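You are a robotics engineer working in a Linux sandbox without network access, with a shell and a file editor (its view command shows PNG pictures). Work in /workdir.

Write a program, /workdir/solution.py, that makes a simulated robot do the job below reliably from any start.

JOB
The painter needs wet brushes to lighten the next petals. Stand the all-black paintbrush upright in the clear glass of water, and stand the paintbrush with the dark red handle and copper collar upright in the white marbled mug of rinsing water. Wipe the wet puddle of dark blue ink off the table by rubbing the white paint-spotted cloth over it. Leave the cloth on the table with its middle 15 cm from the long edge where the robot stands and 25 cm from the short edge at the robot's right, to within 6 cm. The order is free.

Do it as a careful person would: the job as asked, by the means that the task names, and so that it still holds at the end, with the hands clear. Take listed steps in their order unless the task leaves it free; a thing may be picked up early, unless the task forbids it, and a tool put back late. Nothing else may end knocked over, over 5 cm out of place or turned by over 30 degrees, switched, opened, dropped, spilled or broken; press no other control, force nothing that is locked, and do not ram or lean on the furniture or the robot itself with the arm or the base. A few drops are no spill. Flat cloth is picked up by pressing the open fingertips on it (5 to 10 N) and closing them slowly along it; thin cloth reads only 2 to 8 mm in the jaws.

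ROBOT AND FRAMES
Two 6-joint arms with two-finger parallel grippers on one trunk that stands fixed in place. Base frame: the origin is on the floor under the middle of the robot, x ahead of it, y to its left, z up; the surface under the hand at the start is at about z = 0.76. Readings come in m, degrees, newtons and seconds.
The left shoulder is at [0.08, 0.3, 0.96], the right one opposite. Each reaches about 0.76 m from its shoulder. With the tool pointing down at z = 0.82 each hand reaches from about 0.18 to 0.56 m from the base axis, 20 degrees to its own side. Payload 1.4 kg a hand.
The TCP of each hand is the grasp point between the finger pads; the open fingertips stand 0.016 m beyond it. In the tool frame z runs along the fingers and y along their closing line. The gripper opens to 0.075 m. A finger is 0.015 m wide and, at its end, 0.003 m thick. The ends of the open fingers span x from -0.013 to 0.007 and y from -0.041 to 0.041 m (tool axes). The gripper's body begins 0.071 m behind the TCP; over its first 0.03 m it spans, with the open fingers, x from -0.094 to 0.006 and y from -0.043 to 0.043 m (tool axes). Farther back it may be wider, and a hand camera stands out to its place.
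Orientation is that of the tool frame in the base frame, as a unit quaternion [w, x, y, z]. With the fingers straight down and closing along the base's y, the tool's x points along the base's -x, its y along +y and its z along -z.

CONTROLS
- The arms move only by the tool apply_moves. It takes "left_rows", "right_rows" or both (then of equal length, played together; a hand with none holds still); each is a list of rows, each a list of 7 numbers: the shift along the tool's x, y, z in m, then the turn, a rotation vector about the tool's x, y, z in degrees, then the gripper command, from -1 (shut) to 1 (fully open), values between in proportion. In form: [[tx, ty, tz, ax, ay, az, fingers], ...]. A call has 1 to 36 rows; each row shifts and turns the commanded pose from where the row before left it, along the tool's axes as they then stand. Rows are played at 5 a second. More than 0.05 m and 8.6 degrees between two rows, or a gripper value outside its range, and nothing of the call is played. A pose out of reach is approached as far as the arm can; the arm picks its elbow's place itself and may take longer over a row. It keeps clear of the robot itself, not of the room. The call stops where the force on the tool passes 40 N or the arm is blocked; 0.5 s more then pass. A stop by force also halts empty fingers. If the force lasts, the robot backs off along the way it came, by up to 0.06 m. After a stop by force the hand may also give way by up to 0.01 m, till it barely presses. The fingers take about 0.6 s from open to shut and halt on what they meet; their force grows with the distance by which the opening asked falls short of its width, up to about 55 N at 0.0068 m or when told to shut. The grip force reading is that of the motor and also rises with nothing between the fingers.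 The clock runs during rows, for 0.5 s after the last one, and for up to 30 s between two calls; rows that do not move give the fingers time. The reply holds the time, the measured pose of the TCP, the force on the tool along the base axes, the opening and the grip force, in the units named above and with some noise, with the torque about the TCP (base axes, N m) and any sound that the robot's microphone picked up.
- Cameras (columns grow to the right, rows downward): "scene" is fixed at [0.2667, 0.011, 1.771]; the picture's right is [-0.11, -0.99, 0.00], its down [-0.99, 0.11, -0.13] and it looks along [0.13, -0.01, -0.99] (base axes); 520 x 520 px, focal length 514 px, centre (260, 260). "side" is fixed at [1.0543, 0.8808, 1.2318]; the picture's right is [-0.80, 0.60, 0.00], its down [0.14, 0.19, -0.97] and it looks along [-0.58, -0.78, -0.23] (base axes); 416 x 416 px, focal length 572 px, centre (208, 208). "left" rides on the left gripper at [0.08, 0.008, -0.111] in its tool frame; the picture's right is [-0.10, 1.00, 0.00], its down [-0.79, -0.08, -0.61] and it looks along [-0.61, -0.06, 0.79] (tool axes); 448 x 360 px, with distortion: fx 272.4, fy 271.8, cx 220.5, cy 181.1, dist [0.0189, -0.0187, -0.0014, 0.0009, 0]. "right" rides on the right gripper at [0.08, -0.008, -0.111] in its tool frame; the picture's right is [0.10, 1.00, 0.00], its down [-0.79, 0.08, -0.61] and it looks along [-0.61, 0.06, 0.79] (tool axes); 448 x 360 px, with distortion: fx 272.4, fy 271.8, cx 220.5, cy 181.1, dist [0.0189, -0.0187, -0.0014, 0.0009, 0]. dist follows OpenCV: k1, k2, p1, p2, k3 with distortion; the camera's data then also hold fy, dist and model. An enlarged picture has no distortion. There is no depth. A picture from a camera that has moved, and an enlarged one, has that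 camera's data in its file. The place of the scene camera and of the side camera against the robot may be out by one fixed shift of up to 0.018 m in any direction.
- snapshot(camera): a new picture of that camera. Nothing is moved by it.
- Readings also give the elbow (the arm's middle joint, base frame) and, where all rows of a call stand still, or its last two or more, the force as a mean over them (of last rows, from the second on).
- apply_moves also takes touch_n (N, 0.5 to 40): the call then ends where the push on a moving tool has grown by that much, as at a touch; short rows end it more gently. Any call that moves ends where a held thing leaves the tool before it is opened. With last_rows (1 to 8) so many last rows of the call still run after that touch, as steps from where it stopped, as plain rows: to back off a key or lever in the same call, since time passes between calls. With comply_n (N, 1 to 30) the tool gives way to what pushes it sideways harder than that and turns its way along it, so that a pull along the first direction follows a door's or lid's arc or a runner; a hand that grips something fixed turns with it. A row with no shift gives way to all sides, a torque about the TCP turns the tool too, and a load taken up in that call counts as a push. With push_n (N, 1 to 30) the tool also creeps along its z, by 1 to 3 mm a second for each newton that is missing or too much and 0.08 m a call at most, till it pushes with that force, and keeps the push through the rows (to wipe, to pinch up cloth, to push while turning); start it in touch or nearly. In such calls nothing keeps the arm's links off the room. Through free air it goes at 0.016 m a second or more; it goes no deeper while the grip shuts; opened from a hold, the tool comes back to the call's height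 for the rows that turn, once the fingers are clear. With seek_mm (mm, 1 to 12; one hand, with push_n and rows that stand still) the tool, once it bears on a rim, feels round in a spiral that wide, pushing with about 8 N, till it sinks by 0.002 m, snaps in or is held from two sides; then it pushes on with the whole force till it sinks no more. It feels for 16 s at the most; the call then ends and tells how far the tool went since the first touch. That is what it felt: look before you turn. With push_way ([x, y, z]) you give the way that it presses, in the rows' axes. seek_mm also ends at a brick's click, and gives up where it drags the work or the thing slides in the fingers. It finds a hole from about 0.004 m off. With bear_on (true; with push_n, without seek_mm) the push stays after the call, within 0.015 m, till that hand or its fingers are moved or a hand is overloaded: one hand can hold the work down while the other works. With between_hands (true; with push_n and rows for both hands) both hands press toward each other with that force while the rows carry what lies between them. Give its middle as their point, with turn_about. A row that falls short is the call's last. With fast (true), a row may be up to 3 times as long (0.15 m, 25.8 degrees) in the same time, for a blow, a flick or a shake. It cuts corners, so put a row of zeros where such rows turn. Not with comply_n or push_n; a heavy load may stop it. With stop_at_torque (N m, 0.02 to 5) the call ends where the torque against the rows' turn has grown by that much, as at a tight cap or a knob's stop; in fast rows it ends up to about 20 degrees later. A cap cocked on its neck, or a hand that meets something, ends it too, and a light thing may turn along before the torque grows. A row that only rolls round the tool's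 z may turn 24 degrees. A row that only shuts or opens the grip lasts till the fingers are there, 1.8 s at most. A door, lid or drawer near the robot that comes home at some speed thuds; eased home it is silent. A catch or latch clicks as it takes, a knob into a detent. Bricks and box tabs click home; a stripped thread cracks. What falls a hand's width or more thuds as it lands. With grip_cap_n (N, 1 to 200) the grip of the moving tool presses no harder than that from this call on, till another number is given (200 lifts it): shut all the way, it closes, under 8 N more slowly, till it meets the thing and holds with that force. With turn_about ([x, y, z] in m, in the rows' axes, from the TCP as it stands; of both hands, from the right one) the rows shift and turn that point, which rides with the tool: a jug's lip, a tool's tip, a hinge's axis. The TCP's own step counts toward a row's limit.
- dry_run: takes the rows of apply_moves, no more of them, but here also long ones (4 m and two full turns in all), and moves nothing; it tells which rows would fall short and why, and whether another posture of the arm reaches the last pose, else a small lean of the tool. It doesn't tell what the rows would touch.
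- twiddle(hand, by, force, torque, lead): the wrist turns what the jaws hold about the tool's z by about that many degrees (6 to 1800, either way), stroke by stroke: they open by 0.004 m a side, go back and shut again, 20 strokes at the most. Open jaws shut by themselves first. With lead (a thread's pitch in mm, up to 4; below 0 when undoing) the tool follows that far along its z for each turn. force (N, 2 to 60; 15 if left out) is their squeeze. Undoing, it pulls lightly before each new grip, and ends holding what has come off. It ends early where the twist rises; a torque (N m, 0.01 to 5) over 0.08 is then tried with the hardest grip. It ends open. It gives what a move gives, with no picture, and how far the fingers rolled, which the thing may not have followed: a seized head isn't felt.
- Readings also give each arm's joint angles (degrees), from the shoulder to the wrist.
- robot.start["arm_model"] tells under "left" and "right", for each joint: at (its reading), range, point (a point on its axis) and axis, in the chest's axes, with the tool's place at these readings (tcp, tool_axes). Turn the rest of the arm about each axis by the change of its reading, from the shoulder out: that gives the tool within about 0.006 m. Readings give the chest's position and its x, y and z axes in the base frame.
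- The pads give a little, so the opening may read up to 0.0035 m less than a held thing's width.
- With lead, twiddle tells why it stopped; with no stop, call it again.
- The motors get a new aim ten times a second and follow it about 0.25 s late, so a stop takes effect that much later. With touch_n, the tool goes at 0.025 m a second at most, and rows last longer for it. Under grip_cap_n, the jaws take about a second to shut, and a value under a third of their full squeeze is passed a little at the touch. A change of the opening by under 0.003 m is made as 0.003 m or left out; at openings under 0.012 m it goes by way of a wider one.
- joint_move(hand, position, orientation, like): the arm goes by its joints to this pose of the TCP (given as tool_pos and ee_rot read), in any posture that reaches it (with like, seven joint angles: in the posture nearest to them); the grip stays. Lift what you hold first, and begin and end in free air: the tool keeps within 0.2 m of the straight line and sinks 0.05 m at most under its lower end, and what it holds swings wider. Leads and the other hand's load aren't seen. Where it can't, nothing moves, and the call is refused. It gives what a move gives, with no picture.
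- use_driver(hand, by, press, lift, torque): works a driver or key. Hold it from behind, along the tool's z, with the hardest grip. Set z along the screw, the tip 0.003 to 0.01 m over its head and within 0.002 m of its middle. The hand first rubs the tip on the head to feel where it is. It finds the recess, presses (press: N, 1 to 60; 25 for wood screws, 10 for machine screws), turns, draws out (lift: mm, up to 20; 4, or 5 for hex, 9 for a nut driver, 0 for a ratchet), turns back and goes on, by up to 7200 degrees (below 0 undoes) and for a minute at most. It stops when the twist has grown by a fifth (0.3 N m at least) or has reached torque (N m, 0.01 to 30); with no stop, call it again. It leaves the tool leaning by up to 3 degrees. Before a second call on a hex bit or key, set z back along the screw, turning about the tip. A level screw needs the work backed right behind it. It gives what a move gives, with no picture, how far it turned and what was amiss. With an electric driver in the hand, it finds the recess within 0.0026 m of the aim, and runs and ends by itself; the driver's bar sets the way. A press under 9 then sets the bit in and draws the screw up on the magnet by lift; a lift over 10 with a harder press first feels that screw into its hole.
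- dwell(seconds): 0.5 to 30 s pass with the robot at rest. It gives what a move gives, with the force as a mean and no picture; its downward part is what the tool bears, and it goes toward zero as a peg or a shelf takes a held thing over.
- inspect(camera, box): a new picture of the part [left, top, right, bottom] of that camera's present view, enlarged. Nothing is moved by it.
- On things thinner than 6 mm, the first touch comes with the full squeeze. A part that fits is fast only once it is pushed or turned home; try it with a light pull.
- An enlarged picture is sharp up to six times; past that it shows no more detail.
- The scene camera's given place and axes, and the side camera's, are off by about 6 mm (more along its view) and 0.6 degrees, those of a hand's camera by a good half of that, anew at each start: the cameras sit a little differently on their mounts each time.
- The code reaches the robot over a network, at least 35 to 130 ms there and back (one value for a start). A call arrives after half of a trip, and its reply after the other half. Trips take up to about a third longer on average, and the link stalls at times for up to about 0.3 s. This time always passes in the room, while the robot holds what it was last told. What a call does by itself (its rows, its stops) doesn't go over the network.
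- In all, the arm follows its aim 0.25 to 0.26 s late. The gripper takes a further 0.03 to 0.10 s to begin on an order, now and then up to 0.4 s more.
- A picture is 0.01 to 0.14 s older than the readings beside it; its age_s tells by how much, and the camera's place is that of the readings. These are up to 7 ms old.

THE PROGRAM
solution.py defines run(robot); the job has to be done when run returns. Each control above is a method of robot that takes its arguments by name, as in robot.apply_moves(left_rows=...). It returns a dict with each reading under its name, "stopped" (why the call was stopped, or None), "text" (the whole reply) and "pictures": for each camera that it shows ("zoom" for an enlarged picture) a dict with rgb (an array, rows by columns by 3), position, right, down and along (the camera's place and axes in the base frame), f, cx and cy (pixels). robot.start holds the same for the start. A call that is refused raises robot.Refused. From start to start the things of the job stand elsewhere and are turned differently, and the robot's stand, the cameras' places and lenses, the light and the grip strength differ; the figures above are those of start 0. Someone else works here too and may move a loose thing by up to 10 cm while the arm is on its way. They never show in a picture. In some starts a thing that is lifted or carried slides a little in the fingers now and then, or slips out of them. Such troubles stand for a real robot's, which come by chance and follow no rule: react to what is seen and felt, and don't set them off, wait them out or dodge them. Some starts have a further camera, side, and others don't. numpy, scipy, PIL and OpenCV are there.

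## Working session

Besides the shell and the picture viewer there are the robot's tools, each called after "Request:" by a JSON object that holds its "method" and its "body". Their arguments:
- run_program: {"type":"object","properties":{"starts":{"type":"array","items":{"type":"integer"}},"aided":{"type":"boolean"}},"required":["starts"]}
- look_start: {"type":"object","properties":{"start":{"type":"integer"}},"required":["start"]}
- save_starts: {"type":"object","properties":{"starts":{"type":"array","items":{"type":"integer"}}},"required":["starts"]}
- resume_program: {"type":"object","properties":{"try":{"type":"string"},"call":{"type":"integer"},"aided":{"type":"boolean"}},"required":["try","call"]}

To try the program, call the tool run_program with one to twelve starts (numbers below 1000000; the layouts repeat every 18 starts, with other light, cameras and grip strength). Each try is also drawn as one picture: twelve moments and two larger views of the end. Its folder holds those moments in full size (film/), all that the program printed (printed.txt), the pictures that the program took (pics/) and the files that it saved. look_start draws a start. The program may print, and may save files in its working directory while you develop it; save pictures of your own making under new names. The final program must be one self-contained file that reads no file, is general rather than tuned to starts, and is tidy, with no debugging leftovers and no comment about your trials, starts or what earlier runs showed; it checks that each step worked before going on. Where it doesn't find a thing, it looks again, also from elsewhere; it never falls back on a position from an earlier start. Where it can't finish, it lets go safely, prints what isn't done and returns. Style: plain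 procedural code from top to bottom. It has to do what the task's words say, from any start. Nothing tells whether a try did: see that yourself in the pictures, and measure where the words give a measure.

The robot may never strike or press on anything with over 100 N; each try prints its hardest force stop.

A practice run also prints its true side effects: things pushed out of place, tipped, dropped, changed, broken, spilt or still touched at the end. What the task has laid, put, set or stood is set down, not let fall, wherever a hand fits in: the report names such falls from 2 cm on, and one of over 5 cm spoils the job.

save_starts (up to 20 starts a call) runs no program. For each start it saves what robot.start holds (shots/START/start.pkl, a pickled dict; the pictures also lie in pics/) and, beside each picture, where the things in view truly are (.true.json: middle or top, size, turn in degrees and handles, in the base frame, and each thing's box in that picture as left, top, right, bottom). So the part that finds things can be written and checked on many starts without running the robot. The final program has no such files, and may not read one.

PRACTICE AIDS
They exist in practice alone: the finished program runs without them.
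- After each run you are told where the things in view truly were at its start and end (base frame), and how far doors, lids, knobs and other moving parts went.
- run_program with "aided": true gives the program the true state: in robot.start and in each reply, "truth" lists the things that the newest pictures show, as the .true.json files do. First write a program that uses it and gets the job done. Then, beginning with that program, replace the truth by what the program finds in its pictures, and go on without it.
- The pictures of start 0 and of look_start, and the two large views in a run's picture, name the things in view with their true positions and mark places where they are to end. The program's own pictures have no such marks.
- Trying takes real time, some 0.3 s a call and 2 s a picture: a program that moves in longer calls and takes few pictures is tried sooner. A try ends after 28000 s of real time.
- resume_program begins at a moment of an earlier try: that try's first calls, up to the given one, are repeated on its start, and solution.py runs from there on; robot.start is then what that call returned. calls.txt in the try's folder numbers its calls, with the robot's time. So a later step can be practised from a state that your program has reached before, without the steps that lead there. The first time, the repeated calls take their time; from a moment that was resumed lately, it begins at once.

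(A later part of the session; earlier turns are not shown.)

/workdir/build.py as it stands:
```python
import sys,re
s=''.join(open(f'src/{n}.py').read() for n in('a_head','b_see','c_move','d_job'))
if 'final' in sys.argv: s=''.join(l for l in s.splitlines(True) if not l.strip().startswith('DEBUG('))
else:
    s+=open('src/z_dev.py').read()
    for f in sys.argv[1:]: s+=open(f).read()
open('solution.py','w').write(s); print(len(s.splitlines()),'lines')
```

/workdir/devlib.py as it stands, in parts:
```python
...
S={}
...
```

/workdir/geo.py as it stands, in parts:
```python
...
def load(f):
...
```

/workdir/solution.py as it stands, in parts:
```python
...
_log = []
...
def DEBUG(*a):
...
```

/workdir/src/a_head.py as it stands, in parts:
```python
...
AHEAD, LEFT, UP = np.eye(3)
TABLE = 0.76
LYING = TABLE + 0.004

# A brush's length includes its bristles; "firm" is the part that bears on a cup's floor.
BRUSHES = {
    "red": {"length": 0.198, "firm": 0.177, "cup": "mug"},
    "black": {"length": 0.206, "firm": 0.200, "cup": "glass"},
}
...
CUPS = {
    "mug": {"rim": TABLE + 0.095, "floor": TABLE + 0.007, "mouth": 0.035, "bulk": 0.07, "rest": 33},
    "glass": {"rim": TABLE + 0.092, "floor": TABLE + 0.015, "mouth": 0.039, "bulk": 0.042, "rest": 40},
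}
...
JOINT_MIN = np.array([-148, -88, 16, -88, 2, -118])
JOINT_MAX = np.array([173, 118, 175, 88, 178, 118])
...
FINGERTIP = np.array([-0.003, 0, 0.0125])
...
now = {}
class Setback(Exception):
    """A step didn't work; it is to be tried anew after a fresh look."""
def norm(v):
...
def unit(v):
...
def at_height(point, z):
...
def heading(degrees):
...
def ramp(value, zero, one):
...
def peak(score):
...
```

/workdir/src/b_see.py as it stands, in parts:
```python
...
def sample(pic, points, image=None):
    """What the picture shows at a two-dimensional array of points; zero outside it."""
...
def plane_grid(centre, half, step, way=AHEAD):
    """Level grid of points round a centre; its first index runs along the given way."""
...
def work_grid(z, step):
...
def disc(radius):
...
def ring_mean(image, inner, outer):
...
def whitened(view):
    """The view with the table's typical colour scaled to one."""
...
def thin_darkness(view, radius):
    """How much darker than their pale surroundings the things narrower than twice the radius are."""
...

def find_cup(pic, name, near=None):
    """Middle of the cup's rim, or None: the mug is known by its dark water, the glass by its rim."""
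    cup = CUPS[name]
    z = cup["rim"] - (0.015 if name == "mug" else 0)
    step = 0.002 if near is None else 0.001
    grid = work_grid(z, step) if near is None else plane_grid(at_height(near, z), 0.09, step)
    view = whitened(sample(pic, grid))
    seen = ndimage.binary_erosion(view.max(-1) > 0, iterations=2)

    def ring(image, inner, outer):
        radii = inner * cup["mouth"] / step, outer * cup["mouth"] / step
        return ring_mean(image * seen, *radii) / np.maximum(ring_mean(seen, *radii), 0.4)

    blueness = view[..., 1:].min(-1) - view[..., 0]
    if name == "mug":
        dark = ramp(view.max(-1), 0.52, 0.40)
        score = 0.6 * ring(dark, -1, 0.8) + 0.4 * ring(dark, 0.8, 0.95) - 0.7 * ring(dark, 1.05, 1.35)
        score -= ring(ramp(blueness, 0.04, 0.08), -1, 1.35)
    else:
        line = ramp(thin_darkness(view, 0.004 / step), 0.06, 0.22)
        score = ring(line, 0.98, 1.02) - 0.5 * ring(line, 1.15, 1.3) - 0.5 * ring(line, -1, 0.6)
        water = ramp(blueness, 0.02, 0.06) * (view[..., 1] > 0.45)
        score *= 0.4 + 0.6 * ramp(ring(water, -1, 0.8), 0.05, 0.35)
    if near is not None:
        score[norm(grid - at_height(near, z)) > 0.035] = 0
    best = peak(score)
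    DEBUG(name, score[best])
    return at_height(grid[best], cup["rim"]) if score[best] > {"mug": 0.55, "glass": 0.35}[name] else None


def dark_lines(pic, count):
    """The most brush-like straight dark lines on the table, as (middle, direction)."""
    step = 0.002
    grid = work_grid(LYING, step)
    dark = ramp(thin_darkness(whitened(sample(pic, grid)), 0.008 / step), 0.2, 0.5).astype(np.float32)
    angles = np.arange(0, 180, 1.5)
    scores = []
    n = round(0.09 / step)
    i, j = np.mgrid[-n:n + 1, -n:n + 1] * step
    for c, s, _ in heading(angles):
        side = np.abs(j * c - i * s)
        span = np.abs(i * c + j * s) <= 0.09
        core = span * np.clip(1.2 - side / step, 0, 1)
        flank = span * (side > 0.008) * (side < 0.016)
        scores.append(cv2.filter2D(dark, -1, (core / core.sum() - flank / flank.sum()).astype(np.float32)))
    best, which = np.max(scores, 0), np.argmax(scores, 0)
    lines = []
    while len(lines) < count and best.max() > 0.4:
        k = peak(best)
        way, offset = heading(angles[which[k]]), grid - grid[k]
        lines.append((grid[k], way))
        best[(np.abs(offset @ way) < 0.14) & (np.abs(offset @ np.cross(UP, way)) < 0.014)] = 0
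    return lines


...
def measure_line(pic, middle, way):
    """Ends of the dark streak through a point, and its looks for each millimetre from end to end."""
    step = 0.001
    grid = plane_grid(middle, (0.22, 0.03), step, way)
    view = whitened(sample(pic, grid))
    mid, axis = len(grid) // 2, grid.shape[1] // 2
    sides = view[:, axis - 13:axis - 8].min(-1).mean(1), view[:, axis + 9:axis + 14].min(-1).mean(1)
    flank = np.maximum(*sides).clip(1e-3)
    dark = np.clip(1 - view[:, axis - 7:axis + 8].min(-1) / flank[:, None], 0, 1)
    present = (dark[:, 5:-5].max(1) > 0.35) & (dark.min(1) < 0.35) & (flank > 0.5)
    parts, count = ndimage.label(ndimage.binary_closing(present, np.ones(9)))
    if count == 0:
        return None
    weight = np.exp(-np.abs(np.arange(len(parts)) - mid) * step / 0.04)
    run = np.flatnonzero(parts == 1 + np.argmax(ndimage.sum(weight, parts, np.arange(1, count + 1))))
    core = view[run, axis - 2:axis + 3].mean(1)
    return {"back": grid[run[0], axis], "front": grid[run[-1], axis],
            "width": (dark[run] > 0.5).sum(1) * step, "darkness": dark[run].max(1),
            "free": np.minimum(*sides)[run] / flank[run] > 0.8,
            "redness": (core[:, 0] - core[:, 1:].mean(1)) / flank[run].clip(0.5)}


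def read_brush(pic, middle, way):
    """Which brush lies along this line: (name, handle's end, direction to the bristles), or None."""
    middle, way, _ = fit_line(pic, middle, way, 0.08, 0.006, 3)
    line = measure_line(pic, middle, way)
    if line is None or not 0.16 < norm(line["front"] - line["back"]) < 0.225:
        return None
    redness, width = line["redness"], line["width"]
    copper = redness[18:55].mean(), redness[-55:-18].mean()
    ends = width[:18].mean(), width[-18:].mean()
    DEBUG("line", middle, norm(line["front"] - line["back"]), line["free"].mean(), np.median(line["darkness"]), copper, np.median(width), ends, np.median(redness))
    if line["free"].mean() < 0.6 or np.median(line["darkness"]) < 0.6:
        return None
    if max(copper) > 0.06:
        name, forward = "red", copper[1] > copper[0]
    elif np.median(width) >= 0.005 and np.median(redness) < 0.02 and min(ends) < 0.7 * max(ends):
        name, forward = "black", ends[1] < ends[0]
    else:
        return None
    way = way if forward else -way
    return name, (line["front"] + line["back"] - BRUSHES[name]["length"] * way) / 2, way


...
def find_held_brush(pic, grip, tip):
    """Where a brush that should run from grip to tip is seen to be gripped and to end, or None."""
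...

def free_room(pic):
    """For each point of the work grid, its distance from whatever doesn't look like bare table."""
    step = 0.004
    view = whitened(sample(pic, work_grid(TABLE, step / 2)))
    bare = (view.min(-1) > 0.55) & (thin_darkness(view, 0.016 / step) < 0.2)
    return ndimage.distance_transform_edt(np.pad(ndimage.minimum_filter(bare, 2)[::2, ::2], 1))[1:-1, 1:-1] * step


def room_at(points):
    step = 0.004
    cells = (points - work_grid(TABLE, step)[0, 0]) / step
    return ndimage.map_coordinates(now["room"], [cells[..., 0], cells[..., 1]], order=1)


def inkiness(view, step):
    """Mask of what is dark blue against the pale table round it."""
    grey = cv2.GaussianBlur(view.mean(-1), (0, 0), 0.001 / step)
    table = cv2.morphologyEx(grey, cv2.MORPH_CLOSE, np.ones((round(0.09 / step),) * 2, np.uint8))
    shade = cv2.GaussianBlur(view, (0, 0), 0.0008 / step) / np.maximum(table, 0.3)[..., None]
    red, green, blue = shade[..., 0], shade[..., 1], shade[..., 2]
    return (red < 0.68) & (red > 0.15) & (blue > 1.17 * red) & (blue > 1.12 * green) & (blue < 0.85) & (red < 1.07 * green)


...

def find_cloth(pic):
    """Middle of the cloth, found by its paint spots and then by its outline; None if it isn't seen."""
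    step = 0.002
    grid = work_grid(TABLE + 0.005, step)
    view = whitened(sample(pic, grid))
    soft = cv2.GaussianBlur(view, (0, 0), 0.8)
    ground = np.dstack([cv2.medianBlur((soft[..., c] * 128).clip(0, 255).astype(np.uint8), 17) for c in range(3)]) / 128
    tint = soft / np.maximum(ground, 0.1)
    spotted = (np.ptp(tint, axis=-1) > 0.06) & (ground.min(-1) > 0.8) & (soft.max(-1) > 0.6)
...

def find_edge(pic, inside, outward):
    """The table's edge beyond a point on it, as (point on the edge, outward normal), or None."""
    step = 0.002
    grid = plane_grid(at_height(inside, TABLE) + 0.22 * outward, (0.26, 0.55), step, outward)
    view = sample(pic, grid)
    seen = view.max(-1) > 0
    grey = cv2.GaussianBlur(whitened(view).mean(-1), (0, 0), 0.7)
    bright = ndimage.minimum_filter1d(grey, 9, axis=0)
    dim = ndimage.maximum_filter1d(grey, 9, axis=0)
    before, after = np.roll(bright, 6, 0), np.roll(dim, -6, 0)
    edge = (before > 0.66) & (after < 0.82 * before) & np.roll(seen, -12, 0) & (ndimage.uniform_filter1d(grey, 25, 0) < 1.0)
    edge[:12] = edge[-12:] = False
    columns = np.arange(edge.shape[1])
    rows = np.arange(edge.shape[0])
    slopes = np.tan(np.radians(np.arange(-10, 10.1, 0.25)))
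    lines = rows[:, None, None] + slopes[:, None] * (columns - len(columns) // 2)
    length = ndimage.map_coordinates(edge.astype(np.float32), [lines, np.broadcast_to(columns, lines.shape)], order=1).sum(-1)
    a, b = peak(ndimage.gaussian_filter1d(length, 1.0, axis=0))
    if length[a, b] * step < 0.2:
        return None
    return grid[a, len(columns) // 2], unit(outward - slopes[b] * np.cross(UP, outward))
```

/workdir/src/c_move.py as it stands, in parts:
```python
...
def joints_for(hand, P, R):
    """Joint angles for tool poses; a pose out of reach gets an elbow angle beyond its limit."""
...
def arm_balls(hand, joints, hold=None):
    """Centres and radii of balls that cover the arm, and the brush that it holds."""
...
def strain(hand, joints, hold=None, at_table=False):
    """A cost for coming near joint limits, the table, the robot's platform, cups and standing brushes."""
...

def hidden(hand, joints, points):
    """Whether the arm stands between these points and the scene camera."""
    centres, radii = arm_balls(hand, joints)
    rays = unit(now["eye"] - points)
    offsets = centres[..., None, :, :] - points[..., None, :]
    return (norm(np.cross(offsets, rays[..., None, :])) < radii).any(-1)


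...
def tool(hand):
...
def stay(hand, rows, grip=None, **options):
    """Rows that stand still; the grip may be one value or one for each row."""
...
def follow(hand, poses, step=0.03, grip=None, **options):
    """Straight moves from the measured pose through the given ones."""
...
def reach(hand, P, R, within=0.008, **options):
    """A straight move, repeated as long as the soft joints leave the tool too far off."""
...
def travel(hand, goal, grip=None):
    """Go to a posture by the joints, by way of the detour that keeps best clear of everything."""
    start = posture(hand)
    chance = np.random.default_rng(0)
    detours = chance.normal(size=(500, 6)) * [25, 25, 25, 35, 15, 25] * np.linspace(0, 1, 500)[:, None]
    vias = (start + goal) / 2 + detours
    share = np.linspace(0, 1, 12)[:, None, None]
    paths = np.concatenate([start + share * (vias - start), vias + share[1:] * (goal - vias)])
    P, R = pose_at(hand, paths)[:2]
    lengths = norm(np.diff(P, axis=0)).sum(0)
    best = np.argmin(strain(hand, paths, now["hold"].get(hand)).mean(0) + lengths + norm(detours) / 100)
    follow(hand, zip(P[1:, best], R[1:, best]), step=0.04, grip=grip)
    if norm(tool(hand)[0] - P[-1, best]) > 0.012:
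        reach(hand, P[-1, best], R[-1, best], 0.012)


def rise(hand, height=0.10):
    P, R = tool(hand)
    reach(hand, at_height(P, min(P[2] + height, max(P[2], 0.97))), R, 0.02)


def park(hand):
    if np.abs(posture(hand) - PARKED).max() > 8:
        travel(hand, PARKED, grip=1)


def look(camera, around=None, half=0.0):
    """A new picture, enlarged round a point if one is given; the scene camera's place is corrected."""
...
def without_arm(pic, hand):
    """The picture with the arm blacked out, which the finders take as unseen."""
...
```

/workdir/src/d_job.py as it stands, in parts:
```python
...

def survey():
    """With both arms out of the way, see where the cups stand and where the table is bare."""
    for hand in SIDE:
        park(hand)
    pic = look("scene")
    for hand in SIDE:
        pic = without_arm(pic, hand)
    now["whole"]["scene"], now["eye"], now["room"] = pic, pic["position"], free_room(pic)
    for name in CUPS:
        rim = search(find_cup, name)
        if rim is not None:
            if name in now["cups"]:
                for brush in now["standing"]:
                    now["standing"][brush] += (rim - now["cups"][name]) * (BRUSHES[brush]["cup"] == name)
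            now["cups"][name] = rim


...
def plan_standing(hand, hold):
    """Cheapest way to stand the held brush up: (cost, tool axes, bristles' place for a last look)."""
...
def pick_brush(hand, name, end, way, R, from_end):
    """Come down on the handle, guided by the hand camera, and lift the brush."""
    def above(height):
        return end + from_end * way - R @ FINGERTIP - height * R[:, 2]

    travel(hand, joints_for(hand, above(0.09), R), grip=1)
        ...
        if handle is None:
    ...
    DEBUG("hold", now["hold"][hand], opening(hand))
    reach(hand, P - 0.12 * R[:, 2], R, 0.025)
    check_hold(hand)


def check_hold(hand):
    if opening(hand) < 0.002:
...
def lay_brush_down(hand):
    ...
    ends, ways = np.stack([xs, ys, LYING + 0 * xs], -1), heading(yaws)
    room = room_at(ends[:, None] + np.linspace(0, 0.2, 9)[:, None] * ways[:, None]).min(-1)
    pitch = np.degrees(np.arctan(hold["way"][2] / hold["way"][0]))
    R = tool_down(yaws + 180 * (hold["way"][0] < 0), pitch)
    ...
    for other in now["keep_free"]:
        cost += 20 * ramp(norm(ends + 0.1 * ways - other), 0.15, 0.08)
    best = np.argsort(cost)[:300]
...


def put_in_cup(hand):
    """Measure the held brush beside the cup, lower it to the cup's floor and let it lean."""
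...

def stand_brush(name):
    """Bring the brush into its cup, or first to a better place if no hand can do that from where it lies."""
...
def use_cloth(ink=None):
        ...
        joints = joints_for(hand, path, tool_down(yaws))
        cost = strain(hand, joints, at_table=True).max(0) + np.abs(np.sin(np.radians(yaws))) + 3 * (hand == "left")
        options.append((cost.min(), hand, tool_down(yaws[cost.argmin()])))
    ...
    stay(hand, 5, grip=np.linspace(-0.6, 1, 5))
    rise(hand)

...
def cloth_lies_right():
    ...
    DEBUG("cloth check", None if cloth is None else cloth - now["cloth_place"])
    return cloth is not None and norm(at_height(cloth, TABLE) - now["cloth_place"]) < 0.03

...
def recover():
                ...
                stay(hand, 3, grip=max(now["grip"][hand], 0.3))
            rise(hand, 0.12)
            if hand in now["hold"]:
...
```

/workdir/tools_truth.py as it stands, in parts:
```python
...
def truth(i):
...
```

```bash
cd /workdir && python3 - <<'E'
s=open('src/b_see.py').read()
s=s.replace('def find_cup(pic, name, near=None):','def find_cup(pic, name, near=None, within=0.035):')
s=s.replace("plane_grid(at_height(near, z), 0.09, step)","plane_grid(at_height(near, z), within + 0.055, step)")
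s=s.replace("np.maximum(ring_mean(seen, *radii), 0.4)","np.maximum(ring_mean(seen, *radii), 0.1)")
s=s.replace('''    if near is not None:
        score[norm(grid - at_height(near, z)) > 0.035] = 0
''','''    score[ring_mean(seen, -1, 1.35 * cup["mouth"] / step) < (0.9 if near is None else 0.6)] = 0
    if near is not None:
        score[norm(grid - at_height(near, z)) > within] = 0
''')
s=s.replace('def dark_lines(','''def still_there(before, after, rim):
    """Whether the outlines round a cup's rim are the same in two pictures, as far as both show them."""
    grid = plane_grid(rim, 0.05, 0.001)
    views = [sample(pic, grid).mean(-1) for pic in (before, after)]
    seen = ndimage.binary_erosion((views[0] > 0) & (views[1] > 0), iterations=6)
    a, b = ((cv2.GaussianBlur(view, (0, 0), 1.5) - cv2.GaussianBlur(view, (0, 0), 3))[seen] for view in views)
    DEBUG("still", seen.mean(), a @ a, a @ b / max(a @ a, 1))
    return a @ a < 3000 or a @ b > 0.4 * (a @ a)


def dark_lines(''')
s=s.replace('''    sides = view[:, axis - 13:axis - 8].min(-1).mean(1), view[:, axis + 9:axis + 14].min(-1).mean(1)
    flank = np.maximum(*sides).clip(1e-3)
    dark = np.clip(1 - view[:, axis - 7:axis + 8].min(-1) / flank[:, None], 0, 1)
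    present = (dark[:, 5:-5].max(1) > 0.35) & (dark.min(1) < 0.35) & (flank > 0.5)
''','''    sides = view[:, axis - 13:axis - 4].min(-1), view[:, axis + 5:axis + 14].min(-1)
    palest = np.sort([side.max(1) for side in sides], 0)
    flank = palest[1].clip(1e-3)
    dark = np.clip(1 - view[:, axis - 7:axis + 8].min(-1) / flank[:, None], 0, 1)
    present = (dark[:, 5:-5].max(1) > 0.38) & (palest[0] > 0.55 * flank) & (flank > 0.5)
''')
s=s.replace('''"free": np.minimum(*sides)[run] / flank[run] > 0.8,''','''"free": palest[0, run] > 0.72 * flank[run],''')
s=s.replace('''    if max(copper) > 0.06:''','''    if max(copper) - min(copper) > 0.045:''').replace("np.median(width) >= 0.005 and np.median(redness) < 0.02 and min(ends) < 0.7 * max(ends)","0.0055 < np.median(width) < 0.0105 and min(ends) < 0.75 * max(ends)")
a=s.index('def free_room'); b=s.index('def inkiness')
s=s[:a]+'''def bare_table(pic):
    """Mask, on the work grid, of what looks like bare table."""
    view = whitened(sample(pic, work_grid(TABLE, MAP_STEP)))
    return (view.min(-1) > 0.55) & (thin_darkness(view, 0.008 / MAP_STEP) < 0.2)


'''+s[b:]
a=s.index('def find_cloth'); b=s.index('def find_edge')
s=s[:a]+'''def cloth_outline(pic, inside):
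    """Middle of the closed outline round a point along which the picture darkens outward, and how clearly."""
    angles, radii = np.arange(0, 360, 5.0), np.arange(0.025, 0.15, 0.001)
    light = sample(pic, inside + heading(angles)[:, None] * radii[:, None]).max(-1)
    light = ndimage.gaussian_filter1d(light, 1.0, axis=1)
    drop = np.clip((light[:, :-6] - light[:, 6:]) / max(np.median(light[:, :20]), 1), 0, 0.12)
    jumps = np.abs(np.subtract.outer(*[np.arange(drop.shape[1])] * 2))
    total, steps = drop[0], []
    for k in range(1, 3 * len(angles)):
        options = total - 0.0012 * jumps ** 2
        steps.append(options.argmax(1))
        total = options.max(1) + drop[k % len(angles)]
    path = [total.argmax()]
    for step in steps[::-1]:
        path.append(step[path[-1]])
    lap = np.array(path[::-1][len(angles):2 * len(angles)])
    radius = radii[lap + 3]
    middle = inside + 2 / 3 * np.average(heading(angles) * radius[:, None], axis=0, weights=radius ** 2)
    DEBUG("outline", inside, middle, np.sqrt((radius ** 2).mean()), drop[np.arange(len(lap)), lap].mean())
    return middle, drop[np.arange(len(lap)), lap].mean()


def find_cloth(pic):
    """Middle of the cloth, known by small paint spots on white and then traced by its outline; or None."""
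    step = 0.002
    grid = work_grid(TABLE + 0.005, step)
    view = whitened(sample(pic, grid))
    soft = cv2.GaussianBlur(view, (0, 0), 0.8)
    ground = cv2.medianBlur((soft * 128).clip(0, 255).astype(np.uint8), 17) / 128
    tint = soft / np.maximum(ground, 0.1)
    spotted = (np.ptp(tint, axis=-1) > 0.06) & (ground.min(-1) > 0.7) & (soft.max(-1) > 0.6)
    spotted &= cv2.dilate((view.max(-1) < 0.5).astype(np.uint8), disc(0.008 / step)) == 0
    parts, count = ndimage.label(spotted)
    area = ndimage.sum(spotted, parts, np.arange(count + 1))[parts]
    votes = (spotted & (area >= 2) & (area < 0.0005 / step ** 2)) / np.maximum(area, 1) ** 0.7
    radius = 0.06 / step
    score = ring_mean(votes, -1, radius) * np.pi * radius ** 2
    score *= ramp(ring_mean(votes * (tint[..., 1] > tint[..., 2] + 0.04), -1, radius) * np.pi * radius ** 2, -0.3, 0.5)
    score *= ramp(ring_mean(np.ptp(soft, axis=-1) > 0.22, -1, radius), 0.06, 0.02)
    score *= ramp(ring_mean(view.max(-1) < 0.5, -1, radius), 0.12, 0.03)
    best = peak(score)
    DEBUG("cloth spots", grid[best], score[best], score[norm(grid - grid[best]) > 0.16].max())
    if score[best] < 3:
        return None
    middle = np.average(grid, axis=(0, 1), weights=np.dstack([votes * (norm(grid - grid[best]) < 0.07)] * 3))
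    for _ in range(2):
        middle, clearness = cloth_outline(pic, middle)
    return at_height(middle, TABLE) if clearness > 0.04 else None


'''+s[b:]
open('src/b_see.py','w').write(s)

s=open('src/a_head.py').read()
s=s.replace("LYING = TABLE + 0.004\n","LYING = TABLE + 0.004\nMAP_STEP = 0.002\n")
open('src/a_head.py','w').write(s)

s=open('src/c_move.py').read()
s=s.replace('''def hidden(''','''def room_at(points):
    """Distance of places on the table from whatever stands or lies there."""
    room = cv2.distanceTransform(np.pad(now["bare"], 1).astype(np.uint8), cv2.DIST_L2, 5) * MAP_STEP
    cells = (points - work_grid(TABLE, MAP_STEP)[0, 0]) / MAP_STEP + 1
    return ndimage.map_coordinates(room, [cells[..., 0], cells[..., 1]], order=1)


def hidden(''')
s=s.replace('''    best = np.argmin(strain(hand, paths, now["hold"].get(hand)).mean(0) + lengths + norm(detours) / 100)
''','''    centres, radii = arm_balls(hand, paths, now["hold"].get(hand))
    lowness = ramp((centres[..., 2] - radii).min(-1), TABLE + 0.115, TABLE + 0.07)
    cost = (strain(hand, paths, now["hold"].get(hand)) + 3 * lowness).mean(0) + lengths + norm(detours) / 100
    best = cost.argmin()
''')
a=s.index('def rise'); b=s.index('def park')
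s=s[:a]+'''def rise(hand):
    """Straight up, as far as is needed to clear a cup and the joints allow."""
    P, R = tool(hand)
    for z in np.arange(min(P[2] + 0.13, TABLE + 0.3), P[2] + 0.02, -0.02):
        joints = joints_for(hand, at_height(P, z), R)
        if np.minimum(joints - JOINT_MIN, JOINT_MAX - joints)[:5].min() > 6:
            reach(hand, at_height(P, z), R, 0.025)
            break


'''+s[b:]
open('src/c_move.py','w').write(s)

s=open('src/d_job.py').read()
s=s.replace('now["whole"]["scene"], now["eye"], now["room"] = pic, pic["position"], free_room(pic)','now["whole"]["scene"], now["eye"], now["bare"] = pic, pic["position"], bare_table(pic)')
s=s.replace('''    reach(hand, P - 0.12 * R[:, 2], R, 0.025)
    check_hold(hand)
''','''    reach(hand, P - 0.12 * R[:, 2], R, 0.025)
    check_hold(hand)
    offsets = work_grid(LYING, MAP_STEP) - (end + 0.1 * way)
    now["bare"] |= (np.abs(offsets @ way) < 0.12) & (np.abs(offsets @ np.cross(UP, way)) < 0.018)
''')
s=s.replace('''    room = room_at(ends[:, None] + np.linspace(0, 0.2, 9)[:, None] * ways[:, None]).min(-1)
''','''    stretches = ends[:, None] + np.linspace(0, 0.2, 9)[:, None] * ways[:, None]
    room = room_at(stretches).min(-1)
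''').replace("cost += 20 * ramp(norm(ends + 0.1 * ways - other), 0.15, 0.08)","cost += 30 * ramp(norm(stretches - other).min(-1), 0.14, 0.08)")
a=s.index('def put_in_cup'); b=s.index('def stand_brush')
s=s[:a]+'''def move_cup(name, rim):
    """Note where a cup stands now; a brush in it goes along."""
    for brush in now["standing"]:
        if BRUSHES[brush]["cup"] == name:
            now["standing"][brush] += rim - now["cups"][name]
    now["cups"][name] = rim


def lower_into_cup(hand):
    """Measure the held brush beside its cup and lower it in; False if the cup turns out to be moved."""
    hold = now["hold"][hand]
    brush = BRUSHES[hold["name"]]
    name, planned = brush["cup"], now["cups"][brush["cup"]]
    _, R, spot = plan_standing(hand, hold)
    foot, tip = (hold["end"] + brush[part] * hold["way"] for part in ("firm", "length"))
    travel(hand, joints_for(hand, spot - R @ foot, R))
    check_hold(hand)
    pic = look("scene", (spot + 2 * planned) / 3, 0.2)
    before = without_arm(pic, hand)
    rim = find_cup(before, name, planned, 0.125)
    DEBUG("cup", None if rim is None else rim - planned)
    if rim is None:
        raise Setback(f"the {name} isn't where it was seen")
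    move_cup(name, rim)
    if norm(rim - planned) > 0.025:
        return False
    P, axes = tool(hand)
    expected = np.array([P + axes @ FINGERTIP, P + axes @ tip])
    seen = find_held_brush(pic, *expected)
    if seen is None:
        raise Setback(f"the {hold['name']} brush isn't seen in the hand")
    grip_off, tip_off = seen - expected
    DEBUG("offsets", grip_off, tip_off)

    hover = rim + 0.03 * UP - R @ tip - tip_off
    deep = at_height(rim, CUPS[name]["floor"] + 0.012) + 0.045 * at_height(R @ hold["way"], 0) - R @ foot
    deep -= 0.65 * tip_off + 0.35 * grip_off
    follow(hand, [(at_height(P, hover[2]), R)])
    for place, step in ((hover, 0.02), (deep, 0.012)):
        reach(hand, place, R, 0.006, step=step)
        check_hold(hand)
        if not still_there(before, without_arm(look("scene", rim, 0.1), hand), rim):
            reach(hand, hover + 0.01 * UP, R, 0.015)
            return False
    return True


def put_in_cup(hand):
    """Lower the held brush to its cup's floor and let it lean against the rim."""
    hold = now["hold"][hand]
    if not any(lower_into_cup(hand) for _ in range(3)):
        raise Setback(f"the {hold['name']} brush didn't get into its cup")
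    R = tool(hand)[1]
    stay(hand, 7, push_n=2, push_way=[float(value) for value in R.T @ -UP])
    for grip in (-0.55, -0.3, 0, 0.4, 0.8):
        stay(hand, 1, grip=grip)
    del now["hold"][hand]
    cup = BRUSHES[hold["name"]]["cup"]
    lean = unit(at_height(-R @ hold["way"], 0))
    resting = lean * np.tan(np.radians(CUPS[cup]["rest"])) + UP
    now["standing"][hold["name"]] = now["cups"][cup] + CUPS[cup]["mouth"] * lean + np.outer([0.02, 0.04, 0.06], resting)
    now["released"].add(hold["name"])
    P = tool(hand)[0]
    follow(hand, [(P - 0.07 * R[:, 2], R), (P - 0.1 * R[:, 2] + 0.1 * UP, R)], step=0.02)


'''+s[b:]
s=s.replace('''            if name in now["cups"]:
                for brush in now["standing"]:
                    now["standing"][brush] += (rim - now["cups"][name]) * (BRUSHES[brush]["cup"] == name)
            now["cups"][name] = rim
''','''            move_cup(name, rim)
''')
a=s.index('def move_cup'); b=s.index('def lower_into_cup')
blk=s[a:b]; s=s[:a]+s[b:]; s=s.replace('def survey():',blk+'def survey():')
s=s.replace("rise(hand, 0.12)","rise(hand)").replace("+ np.abs(np.sin(np.radians(yaws))) +","+ 2 * np.abs(np.sin(np.radians(yaws))) +")
s=s.replace("norm(at_height(cloth, TABLE) - now","norm(cloth - now")
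open('src/d_job.py','w').write(s)
E
python3 build.py
cat > tmp/cl.py <<'E'
import pickle,os,sys
sys.path.insert(0,'.')
from solution import *
import solution as S
from geo import load
from tools_truth import truth
for f in ['runs/010_start5/pics/260_scene.png','runs/010_start5/pics/342_scene.png']+sorted(__import__('glob').glob('runs/010_start0/pics/*_scene.png'))[-2:]+['runs/004_start1/pics/034_zoom.png']:
    S._log.clear(); print(f,find_cloth(load(f))); print('\n'.join(S._log))
R=[]
for i in sorted(int(d) for d in os.listdir('shots')):
    s=pickle.load(open(f'shots/{i}/start.pkl','rb')); p=s['pictures']['scene']; T={**truth(i%18),**truth(i)}
    S._log.clear(); c=find_cloth(p); w=S._log[0].split(); e=None if c is None else norm((c-T['blotting cloth']['centre'])[:2])
    R.append([float(w[-2]),float(w[-1]),float(S._log[-1].split()[-1])])
    if e is None or e>0.035 or R[-1][1]>3: print(i,e,S._log[0],S._log[-1])
print(np.percentile(R,[0,10,50,90,100],axis=0))
E
python3 tmp/cl.py > tmp/a.txt 2>&1 & python3 test_see.py brush > tmp/b.txt 2>&1; wait; cat tmp/a.txt;  cut -c1-170 tmp/b.txt | tail -30
```

```text
1175 lines
runs/010_start5/pics/260_scene.png [ 0.3341 -0.2624  0.76  ]
0/0: cloth spots [0.324 -0.258 0.765] 19.1 10.5
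0/0: outline [0.334 -0.254 0.765] [0.334 -0.262 0.765] 0.07879 0.108
0/0: outline [0.334 -0.262 0.765] [0.334 -0.262 0.765] 0.07896 0.109
runs/010_start5/pics/342_scene.png [ 0.3343 -0.2631  0.76  ]
0/0: cloth spots [0.324 -0.258 0.765] 16.9 12.3
0/0: outline [0.335 -0.252 0.765] [0.334 -0.262 0.765] 0.07929 0.108
0/0: outline [0.334 -0.262 0.765] [0.334 -0.263 0.765] 0.07955 0.107
runs/010_start0/pics/093_scene.png [ 0.4042 -0.2633  0.76  ]
0/0: cloth spots [0.38 -0.254 0.765] 24.7 18.8
0/0: outline [0.391 -0.251 0.765] [0.403 -0.263 0.765] 0.07942 0.112
0/0: outline [0.403 -0.263 0.765] [0.404 -0.263 0.765] 0.07946 0.109
runs/010_start0/pics/131_scene.png [ 0.4058 -0.2649  0.76  ]
0/0: cloth spots [0.38 -0.252 0.765] 18.1 16
0/0: outline [0.387 -0.242 0.765] [0.404 -0.262 0.765] 0.07905 0.106
0/0: outline [0.404 -0.262 0.765] [0.406 -0.265 0.765] 0.07865 0.109
runs/004_start1/pics/034_zoom.png [ 0.36   -0.2946  0.76  ]
0/0: cloth spots [0.354 -0.282 0.765] 38.7 15.4
0/0: outline [0.355 -0.289 0.765] [0.361 -0.295 0.765] 0.08976 0.114
0/0: outline [0.361 -0.295 0.765] [0.36 -0.295 0.765] 0.08981 0.113
0 0.006963358472742301 0/0: cloth spots [0.352 -0.276 0.765] 38.6 15.3 0/0: outline [0.368 -0.277 0.765] [0.368 -0.277 0.765] 0.09747 0.116
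1 0.024609707556126896 0/0: cloth spots [0.348 -0.294 0.765] 38.6 17.2 0/0: outline [0.366 -0.296 0.765] [0.367 -0.296 0.765] 0.09778 0.116
2 0.010746020011558078 0/0: cloth spots [0.4 -0.208 0.765] 39.8 10.1 0/0: outline [0.417 -0.212 0.765] [0.417 -0.212 0.765] 0.09708 0.118
3 0.01336254503937721 0/0: cloth spots [0.348 -0.264 0.765] 40.8 19.9 0/0: outline [0.365 -0.259 0.765] [0.365 -0.259 0.765] 0.0924 0.118
4 0.015094047382713829 0/0: cloth spots [0.36 -0.176 0.765] 39.9 12 0/0: outline [0.376 -0.18 0.765] [0.376 -0.18 0.765] 0.09719 0.118
5 0.010043195424595162 0/0: cloth spots [0.298 -0.278 0.765] 38 11.1 0/0: outline [0.315 -0.282 0.765] [0.315 -0.282 0.765] 0.0988 0.12
6 0.017904088924772674 0/0: cloth spots [0.29 -0.202 0.765] 36.7 3.29 0/0: outline [0.307 -0.205 0.765] [0.307 -0.205 0.765] 0.09812 0.12
7 0.012324827418788587 0/0: cloth spots [0.346 -0.18 0.765] 39.6 5.68 0/0: outline [0.362 -0.183 0.765] [0.363 -0.184 0.765] 0.09792 0.117
8 0.7998129841229225 0/0: cloth spots [0.824 0.46 0.765] 36.7 35.8 0/0: outline [0.825 0.432 0.765] [0.825 0.431 0.765] 0.06136 0.103
9 0.006107793005083536 0/0: cloth spots [0.35 -0.22 0.765] 33.2 11.4 0/0: outline [0.369 -0.223 0.765] [0.369 -0.223 0.765] 0.09691 0.115
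10 0.014229555010452881 0/0: cloth spots [0.402 -0.214 0.765] 30.5 27.3 0/0: outline [0.402 -0.231 0.765] [0.402 -0.231 0.765] 0.09622 0.114
11 0.7834585337679896 0/0: cloth spots [0.88 0.434 0.765] 39.1 38.8 0/0: outline [0.862 0.42 0.765] [0.863 0.419 0.765] 0.06044 0.105
12 0.01048612133866505 0/0: cloth spots [0.35 -0.208 0.765] 36.5 9.76 0/0: outline [0.367 -0.212 0.765] [0.367 -0.212 0.765] 0.09775 0.117
13 0.011811722320877323 0/0: cloth spots [0.334 -0.276 0.765] 35.8 11.8 0/0: outline [0.351 -0.277 0.765] [0.353 -0.278 0.765] 0.09695 0.112
14 0.014909490849516835 0/0: cloth spots [0.356 -0.21 0.765] 39 8.9 0/0: outline [0.371 -0.21 0.765] [0.372 -0.21 0.765] 0.0974 0.117
15 0.015504563434132396 0/0: cloth spots [0.304 -0.282 0.765] 36.9 19.4 0/0: outline [0.324 -0.283 0.765] [0.323 -0.284 0.765] 0.09812 0.118
16 0.8133138974063492 0/0: cloth spots [0.844 0.46 0.765] 49.1 40.6 0/0: outline [0.847 0.432 0.765] [0.847 0.431 0.765] 0.0864 0.116
17 0.026739671418629 0/0: cloth spots [0.396 -0.204 0.765] 35.1 12.5 0/0: outline [0.401 -0.198 0.765] [0.402 -0.198 0.765] 0.08078 0.114
18 0.01496425500837333 0/0: cloth spots [0.342 -0.27 0.765] 36.4 19.3 0/0: outline [0.361 -0.257 0.765] [0.36 -0.257 0.765] 0.08641 0.112
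19 0.01744174537573819 0/0: cloth spots [0.334 -0.258 0.765] 38.6 15 0/0: outline [0.353 -0.258 0.765] [0.353 -0.258 0.765] 0.09618 0.113
21 0.0065423832126272246 0/0: cloth spots [0.34 -0.272 0.765] 36.5 10.9 0/0: outline [0.357 -0.274 0.765] [0.357 -0.275 0.765] 0.0971 0.112
22 0.00465417861525732 0/0: cloth spots [0.342 -0.174 0.765] 36.7 12 0/0: outline [0.36 -0.176 0.765] [0.361 -0.176 0.765] 0.09796 0.118
23 0.02084354712402554 0/0: cloth spots [0.29 -0.292 0.765] 37.6 8.52 0/0: outline [0.307 -0.292 0.765] [0.308 -0.292 0.765] 0.09767 0.117
24 0.02010455175269777 0/0: cloth spots [0.296 -0.24 0.765] 39.2 5.29 0/0: outline [0.315 -0.242 0.765] [0.315 -0.242 0.765] 0.09907 0.119
25 0.01124835114665876 0/0: cloth spots [0.352 -0.178 0.765] 37.4 3.35 0/0: outline [0.368 -0.181 0.765] [0.369 -0.181 0.765] 0.098 0.117
26 0.012861040423309192 0/0: cloth spots [0.342 -0.21 0.765] 39.3 14.5 0/0: outline [0.357 -0.21 0.765] [0.356 -0.211 0.765] 0.09715 0.119
27 0.7998882953026929 0/0: cloth spots [0.844 0.46 0.765] 89.4 39.8 0/0: outline [0.829 0.428 0.765] [0.83 0.427 0.765] 0.08539 0.11
28 0.804307422828585 0/0: cloth spots [0.862 0.46 0.765] 71.9 38.2 0/0: outline [0.864 0.443 0.765] [0.867 0.442 0.765] 0.05947 0.106
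29 0.015238797949363106 0/0: cloth spots [0.41 -0.224 0.765] 33.1 13.2 0/0: outline [0.428 -0.227 0.765] [0.428 -0.227 0.765] 0.0971 0.118
30 0.7895091272389712 0/0: cloth spots [0.848 0.46 0.765] 56.3 39.8 0/0: outline [0.816 0.425 0.765] [0.817 0.424 0.765] 0.0631 0.106
31 0.010543930308416877 0/0: cloth spots [0.352 -0.276 0.765] 38.9 9.63 0/0: outline [0.37 -0.28 0.765] [0.369 -0.28 0.765] 0.09781 0.116
32 0.004498770660607733 0/0: cloth spots [0.344 -0.224 0.765] 38 7.99 0/0: outline [0.361 -0.226 0.765] [0.361 -0.226 0.765] 0.09829 0.119
33 0.005301055492396812 0/0: cloth spots [0.292 -0.274 0.765] 38.3 9.21 0/0: outline [0.31 -0.276 0.765] [0.31 -0.277 0.765] 0.09793 0.118
34 0.023172316067782882 0/0: cloth spots [0.352 -0.242 0.765] 36.8 11 0/0: outline [0.368 -0.244 0.765] [0.369 -0.244 0.765] 0.09793 0.115
35 0.009652990682819237 0/0: cloth spots [0.398 -0.212 0.765] 39 12.9 0/0: outline [0.414 -0.213 0.765] [0.416 -0.213 0.765] 0.09491 0.117
36 0.015504821519244394 0/0: cloth spots [0.336 -0.284 0.765] 38.4 19.2 0/0: outline [0.356 -0.285 0.765] [0.356 -0.286 0.765] 0.09722 0.113
37 0.04508265969893027 0/0: cloth spots [0.326 -0.27 0.765] 30.2 10.1 0/0: outline [0.33 -0.242 0.765] [0.329 -0.242 0.765] 0.06317 0.11
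38 0.02057733028507318 0/0: cloth spots [0.39 -0.238 0.765] 39 14.6 0/0: outline [0.407 -0.241 0.765] [0.407 -0.242 0.765] 0.09866 0.116
39 0.021040051251061037 0/0: cloth spots [0.328 -0.27 0.765] 37.6 14.8 0/0: outline [0.341 -0.269 0.765] [0.342 -0.269 0.765] 0.09561 0.116
40 0.009084858573105085 0/0: cloth spots [0.35 -0.176 0.765] 40.1 8.81 0/0: outline [0.367 -0.18 0.765] [0.367 -0.18 0.765] 0.09877 0.118
41 0.011293859289084135 0/0: cloth spots [0.304 -0.274 0.765] 40.9 17.1 0/0: outline [0.322 -0.278 0.765] [0.322 -0.279 0.765] 0.09861 0.117
42 0.006007731909798397 0/0: cloth spots [0.3 -0.222 0.765] 38.8 21.9 0/0: outline [0.317 -0.224 0.765] [0.318 -0.225 0.765] 0.09776 0.116
43 0.009287687733512054 0/0: cloth spots [0.374 -0.164 0.765] 32 13.6 0/0: outline [0.363 -0.162 0.765] [0.362 -0.163 0.765] 0.09812 0.116
44 0.006739533390673397 0/0: cloth spots [0.348 -0.214 0.765] 38.8 13.1 0/0: outline [0.365 -0.215 0.765] [0.365 -0.216 0.765] 0.09695 0.115
45 0.00802981763264882 0/0: cloth spots [0.352 -0.228 0.765] 41.3 17.1 0/0: outline [0.368 -0.228 0.765] [0.368 -0.228 0.765] 0.09694 0.117
46 0.004446501874670501 0/0: cloth spots [0.394 -0.212 0.765] 40.6 14.5 0/0: outline [0.411 -0.216 0.765] [0.412 -0.218 0.765] 0.09834 0.117
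47 0.00888141599810134 0/0: cloth spots [0.398 -0.212 0.765] 35.9 5.91 0/0: outline [0.417 -0.214 0.765] [0.417 -0.214 0.765] 0.09712 0.118
48 0.014262394694962972 0/0: cloth spots [0.354 -0.232 0.765] 40.1 22.3 0/0: outline [0.37 -0.234 0.765] [0.371 -0.234 0.765] 0.09889 0.116
49 0.016958625607871154 0/0: cloth spots [0.36 -0.28 0.765] 40 5.57 0/0: outline [0.376 -0.281 0.765] [0.377 -0.282 0.765] 0.09749 0.115
50 0.009389236054449164 0/0: cloth spots [0.336 -0.222 0.765] 39.3 23.2 0/0: outline [0.353 -0.223 0.765] [0.354 -0.223 0.765] 0.09697 0.12
51 0.012486396892153242 0/0: cloth spots [0.298 -0.28 0.765] 39.5 12.4 0/0: outline [0.316 -0.283 0.765] [0.316 -0.284 0.765] 0.09774 0.116
52 0.005199795016439408 0/0: cloth spots [0.348 -0.216 0.765] 41 10.9 0/0: outline [0.366 -0.218 0.765] [0.366 -0.218 0.765] 0.09847 0.116
53 0.008752108485938036 0/0: cloth spots [0.392 -0.216 0.765] 38.6 12.2 0/0: outline [0.405 -0.222 0.765] [0.404 -0.222 0.765] 0.09705 0.113
54 0.014041547196872372 0/0: cloth spots [0.35 -0.284 0.765] 39.1 18.6 0/0: outline [0.367 -0.285 0.765] [0.367 -0.285 0.765] 0.09763 0.112
55 0.005898328209858305 0/0: cloth spots [0.35 -0.266 0.765] 38.9 18.1 0/0: outline [0.366 -0.266 0.765] [0.366 -0.267 0.765] 0.09622 0.112
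56 0.011302535871458914 0/0: cloth spots [0.408 -0.22 0.765] 41.2 11.4 0/0: outline [0.425 -0.223 0.765] [0.424 -0.223 0.765] 0.09749 0.115
57 0.017342463602658568 0/0: cloth spots [0.334 -0.282 0.765] 37.6 31.3 0/0: outline [0.349 -0.283 0.765] [0.349 -0.282 0.765] 0.09646 0.116
1058 0.014145782625056143 0/0: cloth spots [0.338 -0.234 0.765] 36.9 27.1 0/0: outline [0.353 -0.233 0.765] [0.353 -0.232 0.765] 0.09607 0.119
2059 0.006033986744630464 0/0: cloth spots [0.368 -0.174 0.765] 34.4 17.5 0/0: outline [0.358 -0.17 0.765] [0.357 -0.171 0.765] 0.09729 0.117
4061 0.7865651033282165 0/0: cloth spots [0.88 0.44 0.765] 42.5 40.4 0/0: outline [0.863 0.423 0.765] [0.863 0.423 0.765] 0.0607 0.106
5062 0.007429235339511575 0/0: cloth spots [0.338 -0.174 0.765] 40.6 10.4 0/0: outline [0.357 -0.176 0.765] [0.357 -0.176 0.765] 0.09856 0.118
6063 0.019102748969441086 0/0: cloth spots [0.306 -0.284 0.765] 37.8 11.9 0/0: outline [0.323 -0.287 0.765] [0.323 -0.288 0.765] 0.09938 0.117
7064 0.011997037499092703 0/0: cloth spots [0.354 -0.228 0.765] 38 9.67 0/0: outline [0.372 -0.23 0.765] [0.372 -0.23 0.765] 0.09776 0.116
8065 0.018425184951862607 0/0: cloth spots [0.334 -0.284 0.765] 39.7 20.4 0/0: outline [0.349 -0.286 0.765] [0.35 -0.285 0.765] 0.09744 0.114
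9066 0.015575760026806669 0/0: cloth spots [0.354 -0.206 0.765] 40.5 11.6 0/0: outline [0.372 -0.209 0.765] [0.372 -0.209 0.765] 0.09653 0.118
10067 0.0022761881496461754 0/0: cloth spots [0.294 -0.27 0.765] 41 23.6 0/0: outline [0.312 -0.273 0.765] [0.313 -0.274 0.765] 0.09774 0.117
20068 0.02304653367405456 0/0: cloth spots [0.366 -0.232 0.765] 39 15.1 0/0: outline [0.383 -0.233 0.765] [0.383 -0.233 0.765] 0.09636 0.119
30069 0.003983139238948811 0/0: cloth spots [0.34 -0.218 0.765] 38.5 9.88 0/0: outline [0.359 -0.22 0.765] [0.359 -0.221 0.765] 0.09676 0.117
40070 0.01674278738273107 0/0: cloth spots [0.4 -0.19 0.765] 35.3 10.1 0/0: outline [0.404 -0.207 0.765] [0.406 -0.207 0.765] 0.09575 0.115
50071 0.010491995008743515 0/0: cloth spots [0.354 -0.274 0.765] 39.4 7.04 0/0: outline [0.371 -0.276 0.765] [0.372 -0.278 0.765] 0.09798 0.114
60072 0.007808919612273875 0/0: cloth spots [0.302 -0.212 0.765] 36.2 9.27 0/0: outline [0.318 -0.216 0.765] [0.318 -0.216 0.765] 0.09744 0.117
70073 0.0032791745575851622 0/0: cloth spots [0.394 -0.216 0.765] 35.8 8.86 0/0: outline [0.411 -0.218 0.765] [0.412 -0.219 0.765] 0.09723 0.117
80074 0.006777197099908715 0/0: cloth spots [0.4 -0.222 0.765] 39.8 11.9 0/0: outline [0.417 -0.224 0.765] [0.419 -0.226 0.765] 0.09858 0.115
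90075 0.0028857999101292624 0/0: cloth spots [0.376 -0.28 0.765] 31.3 13.3 0/0: outline [0.363 -0.27 0.765] [0.363 -0.269 0.765] 0.0945 0.118
100076 0.011240339673744725 0/0: cloth spots [0.35 -0.232 0.765] 38.2 33.7 0/0: outline [0.366 -0.233 0.765] [0.366 -0.233 0.765] 0.09764 0.117
900077 0.006266714524583122 0/0: cloth spots [0.29 -0.276 0.765] 38.5 33.1 0/0: outline [0.307 -0.275 0.765] [0.308 -0.276 0.765] 0.09639 0.118
[[30.2     2.68    0.103 ]
 [35.24    6.701   0.112 ]
 [38.6    12.7     0.116 ]
 [41.     33.28    0.1183]
 [89.4    40.6     0.12  ]]
1 found 1 0/0.0: line [0.378 -0.0215 0.764] 0.191 1 0.957 (0.01359 0.103) 0.005 (0.003389 0.002278) 0.02296
10 found 1 0/0.0: line [0.362 0.111 0.764] 0.196 1 0.863 (-0.01525 -0.01028) 0.006 (0.006056 5.556e-05) -0.01278
0/0.0: line [0.418 0.041 0.764] 0.16 1 0.734 (-0.01034 0.006847) 0.004 (0.0006111 0.001611) -0.003046
5062 found 1 0/0.0: line [0.32 0.172 0.764] 0.205 1 0.918 (0.004518 0.01497) 0.008 (0.0075 0.002278) 0.005091
0/0.0: line [0.37 0.1 0.764] 0.194 0.569 0.928 (0.03048 0.153) 0.006 (0.003611 0.002889) 0.0426
0/0.0: line [0.268 -0.168 0.764] 0.165 0.163 0.662 (0.006609 -8.765e-05) 0.006 (0.003889 0.0065) 0.004172
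50071 wrong ('black', array([0.231, 0.069, 0.764]), array([1.   , 0.017, 0.   ])) [-11  -5]
50071 found 1 0/0.0: line [0.324 0.0705 0.764] 0.204 1 0.922 (-0.001827 0.01099) 0.007 (0.006778 0.002278) 0.0001225
0/0.0: line [0.374 0.0004998 0.764] 0.193 0.711 0.926 (0.009162 0.152) 0.005 (0.002889 0.002833) 0.02371
0/0.0: line [0.23 0.03201 0.764] 0.196 0.05584 0.699 (0.02556 0.02631) 0.003 (0.003778 0.003111) 0.02533
0/0.0: line [0.284 -0.288 0.764] 0.164 0.06061 0.595 (-0.002518 0.001263) 0.006 (0.001722 0.004444) 0.0001613
[3 1] [6. 2.] [6 2]
```

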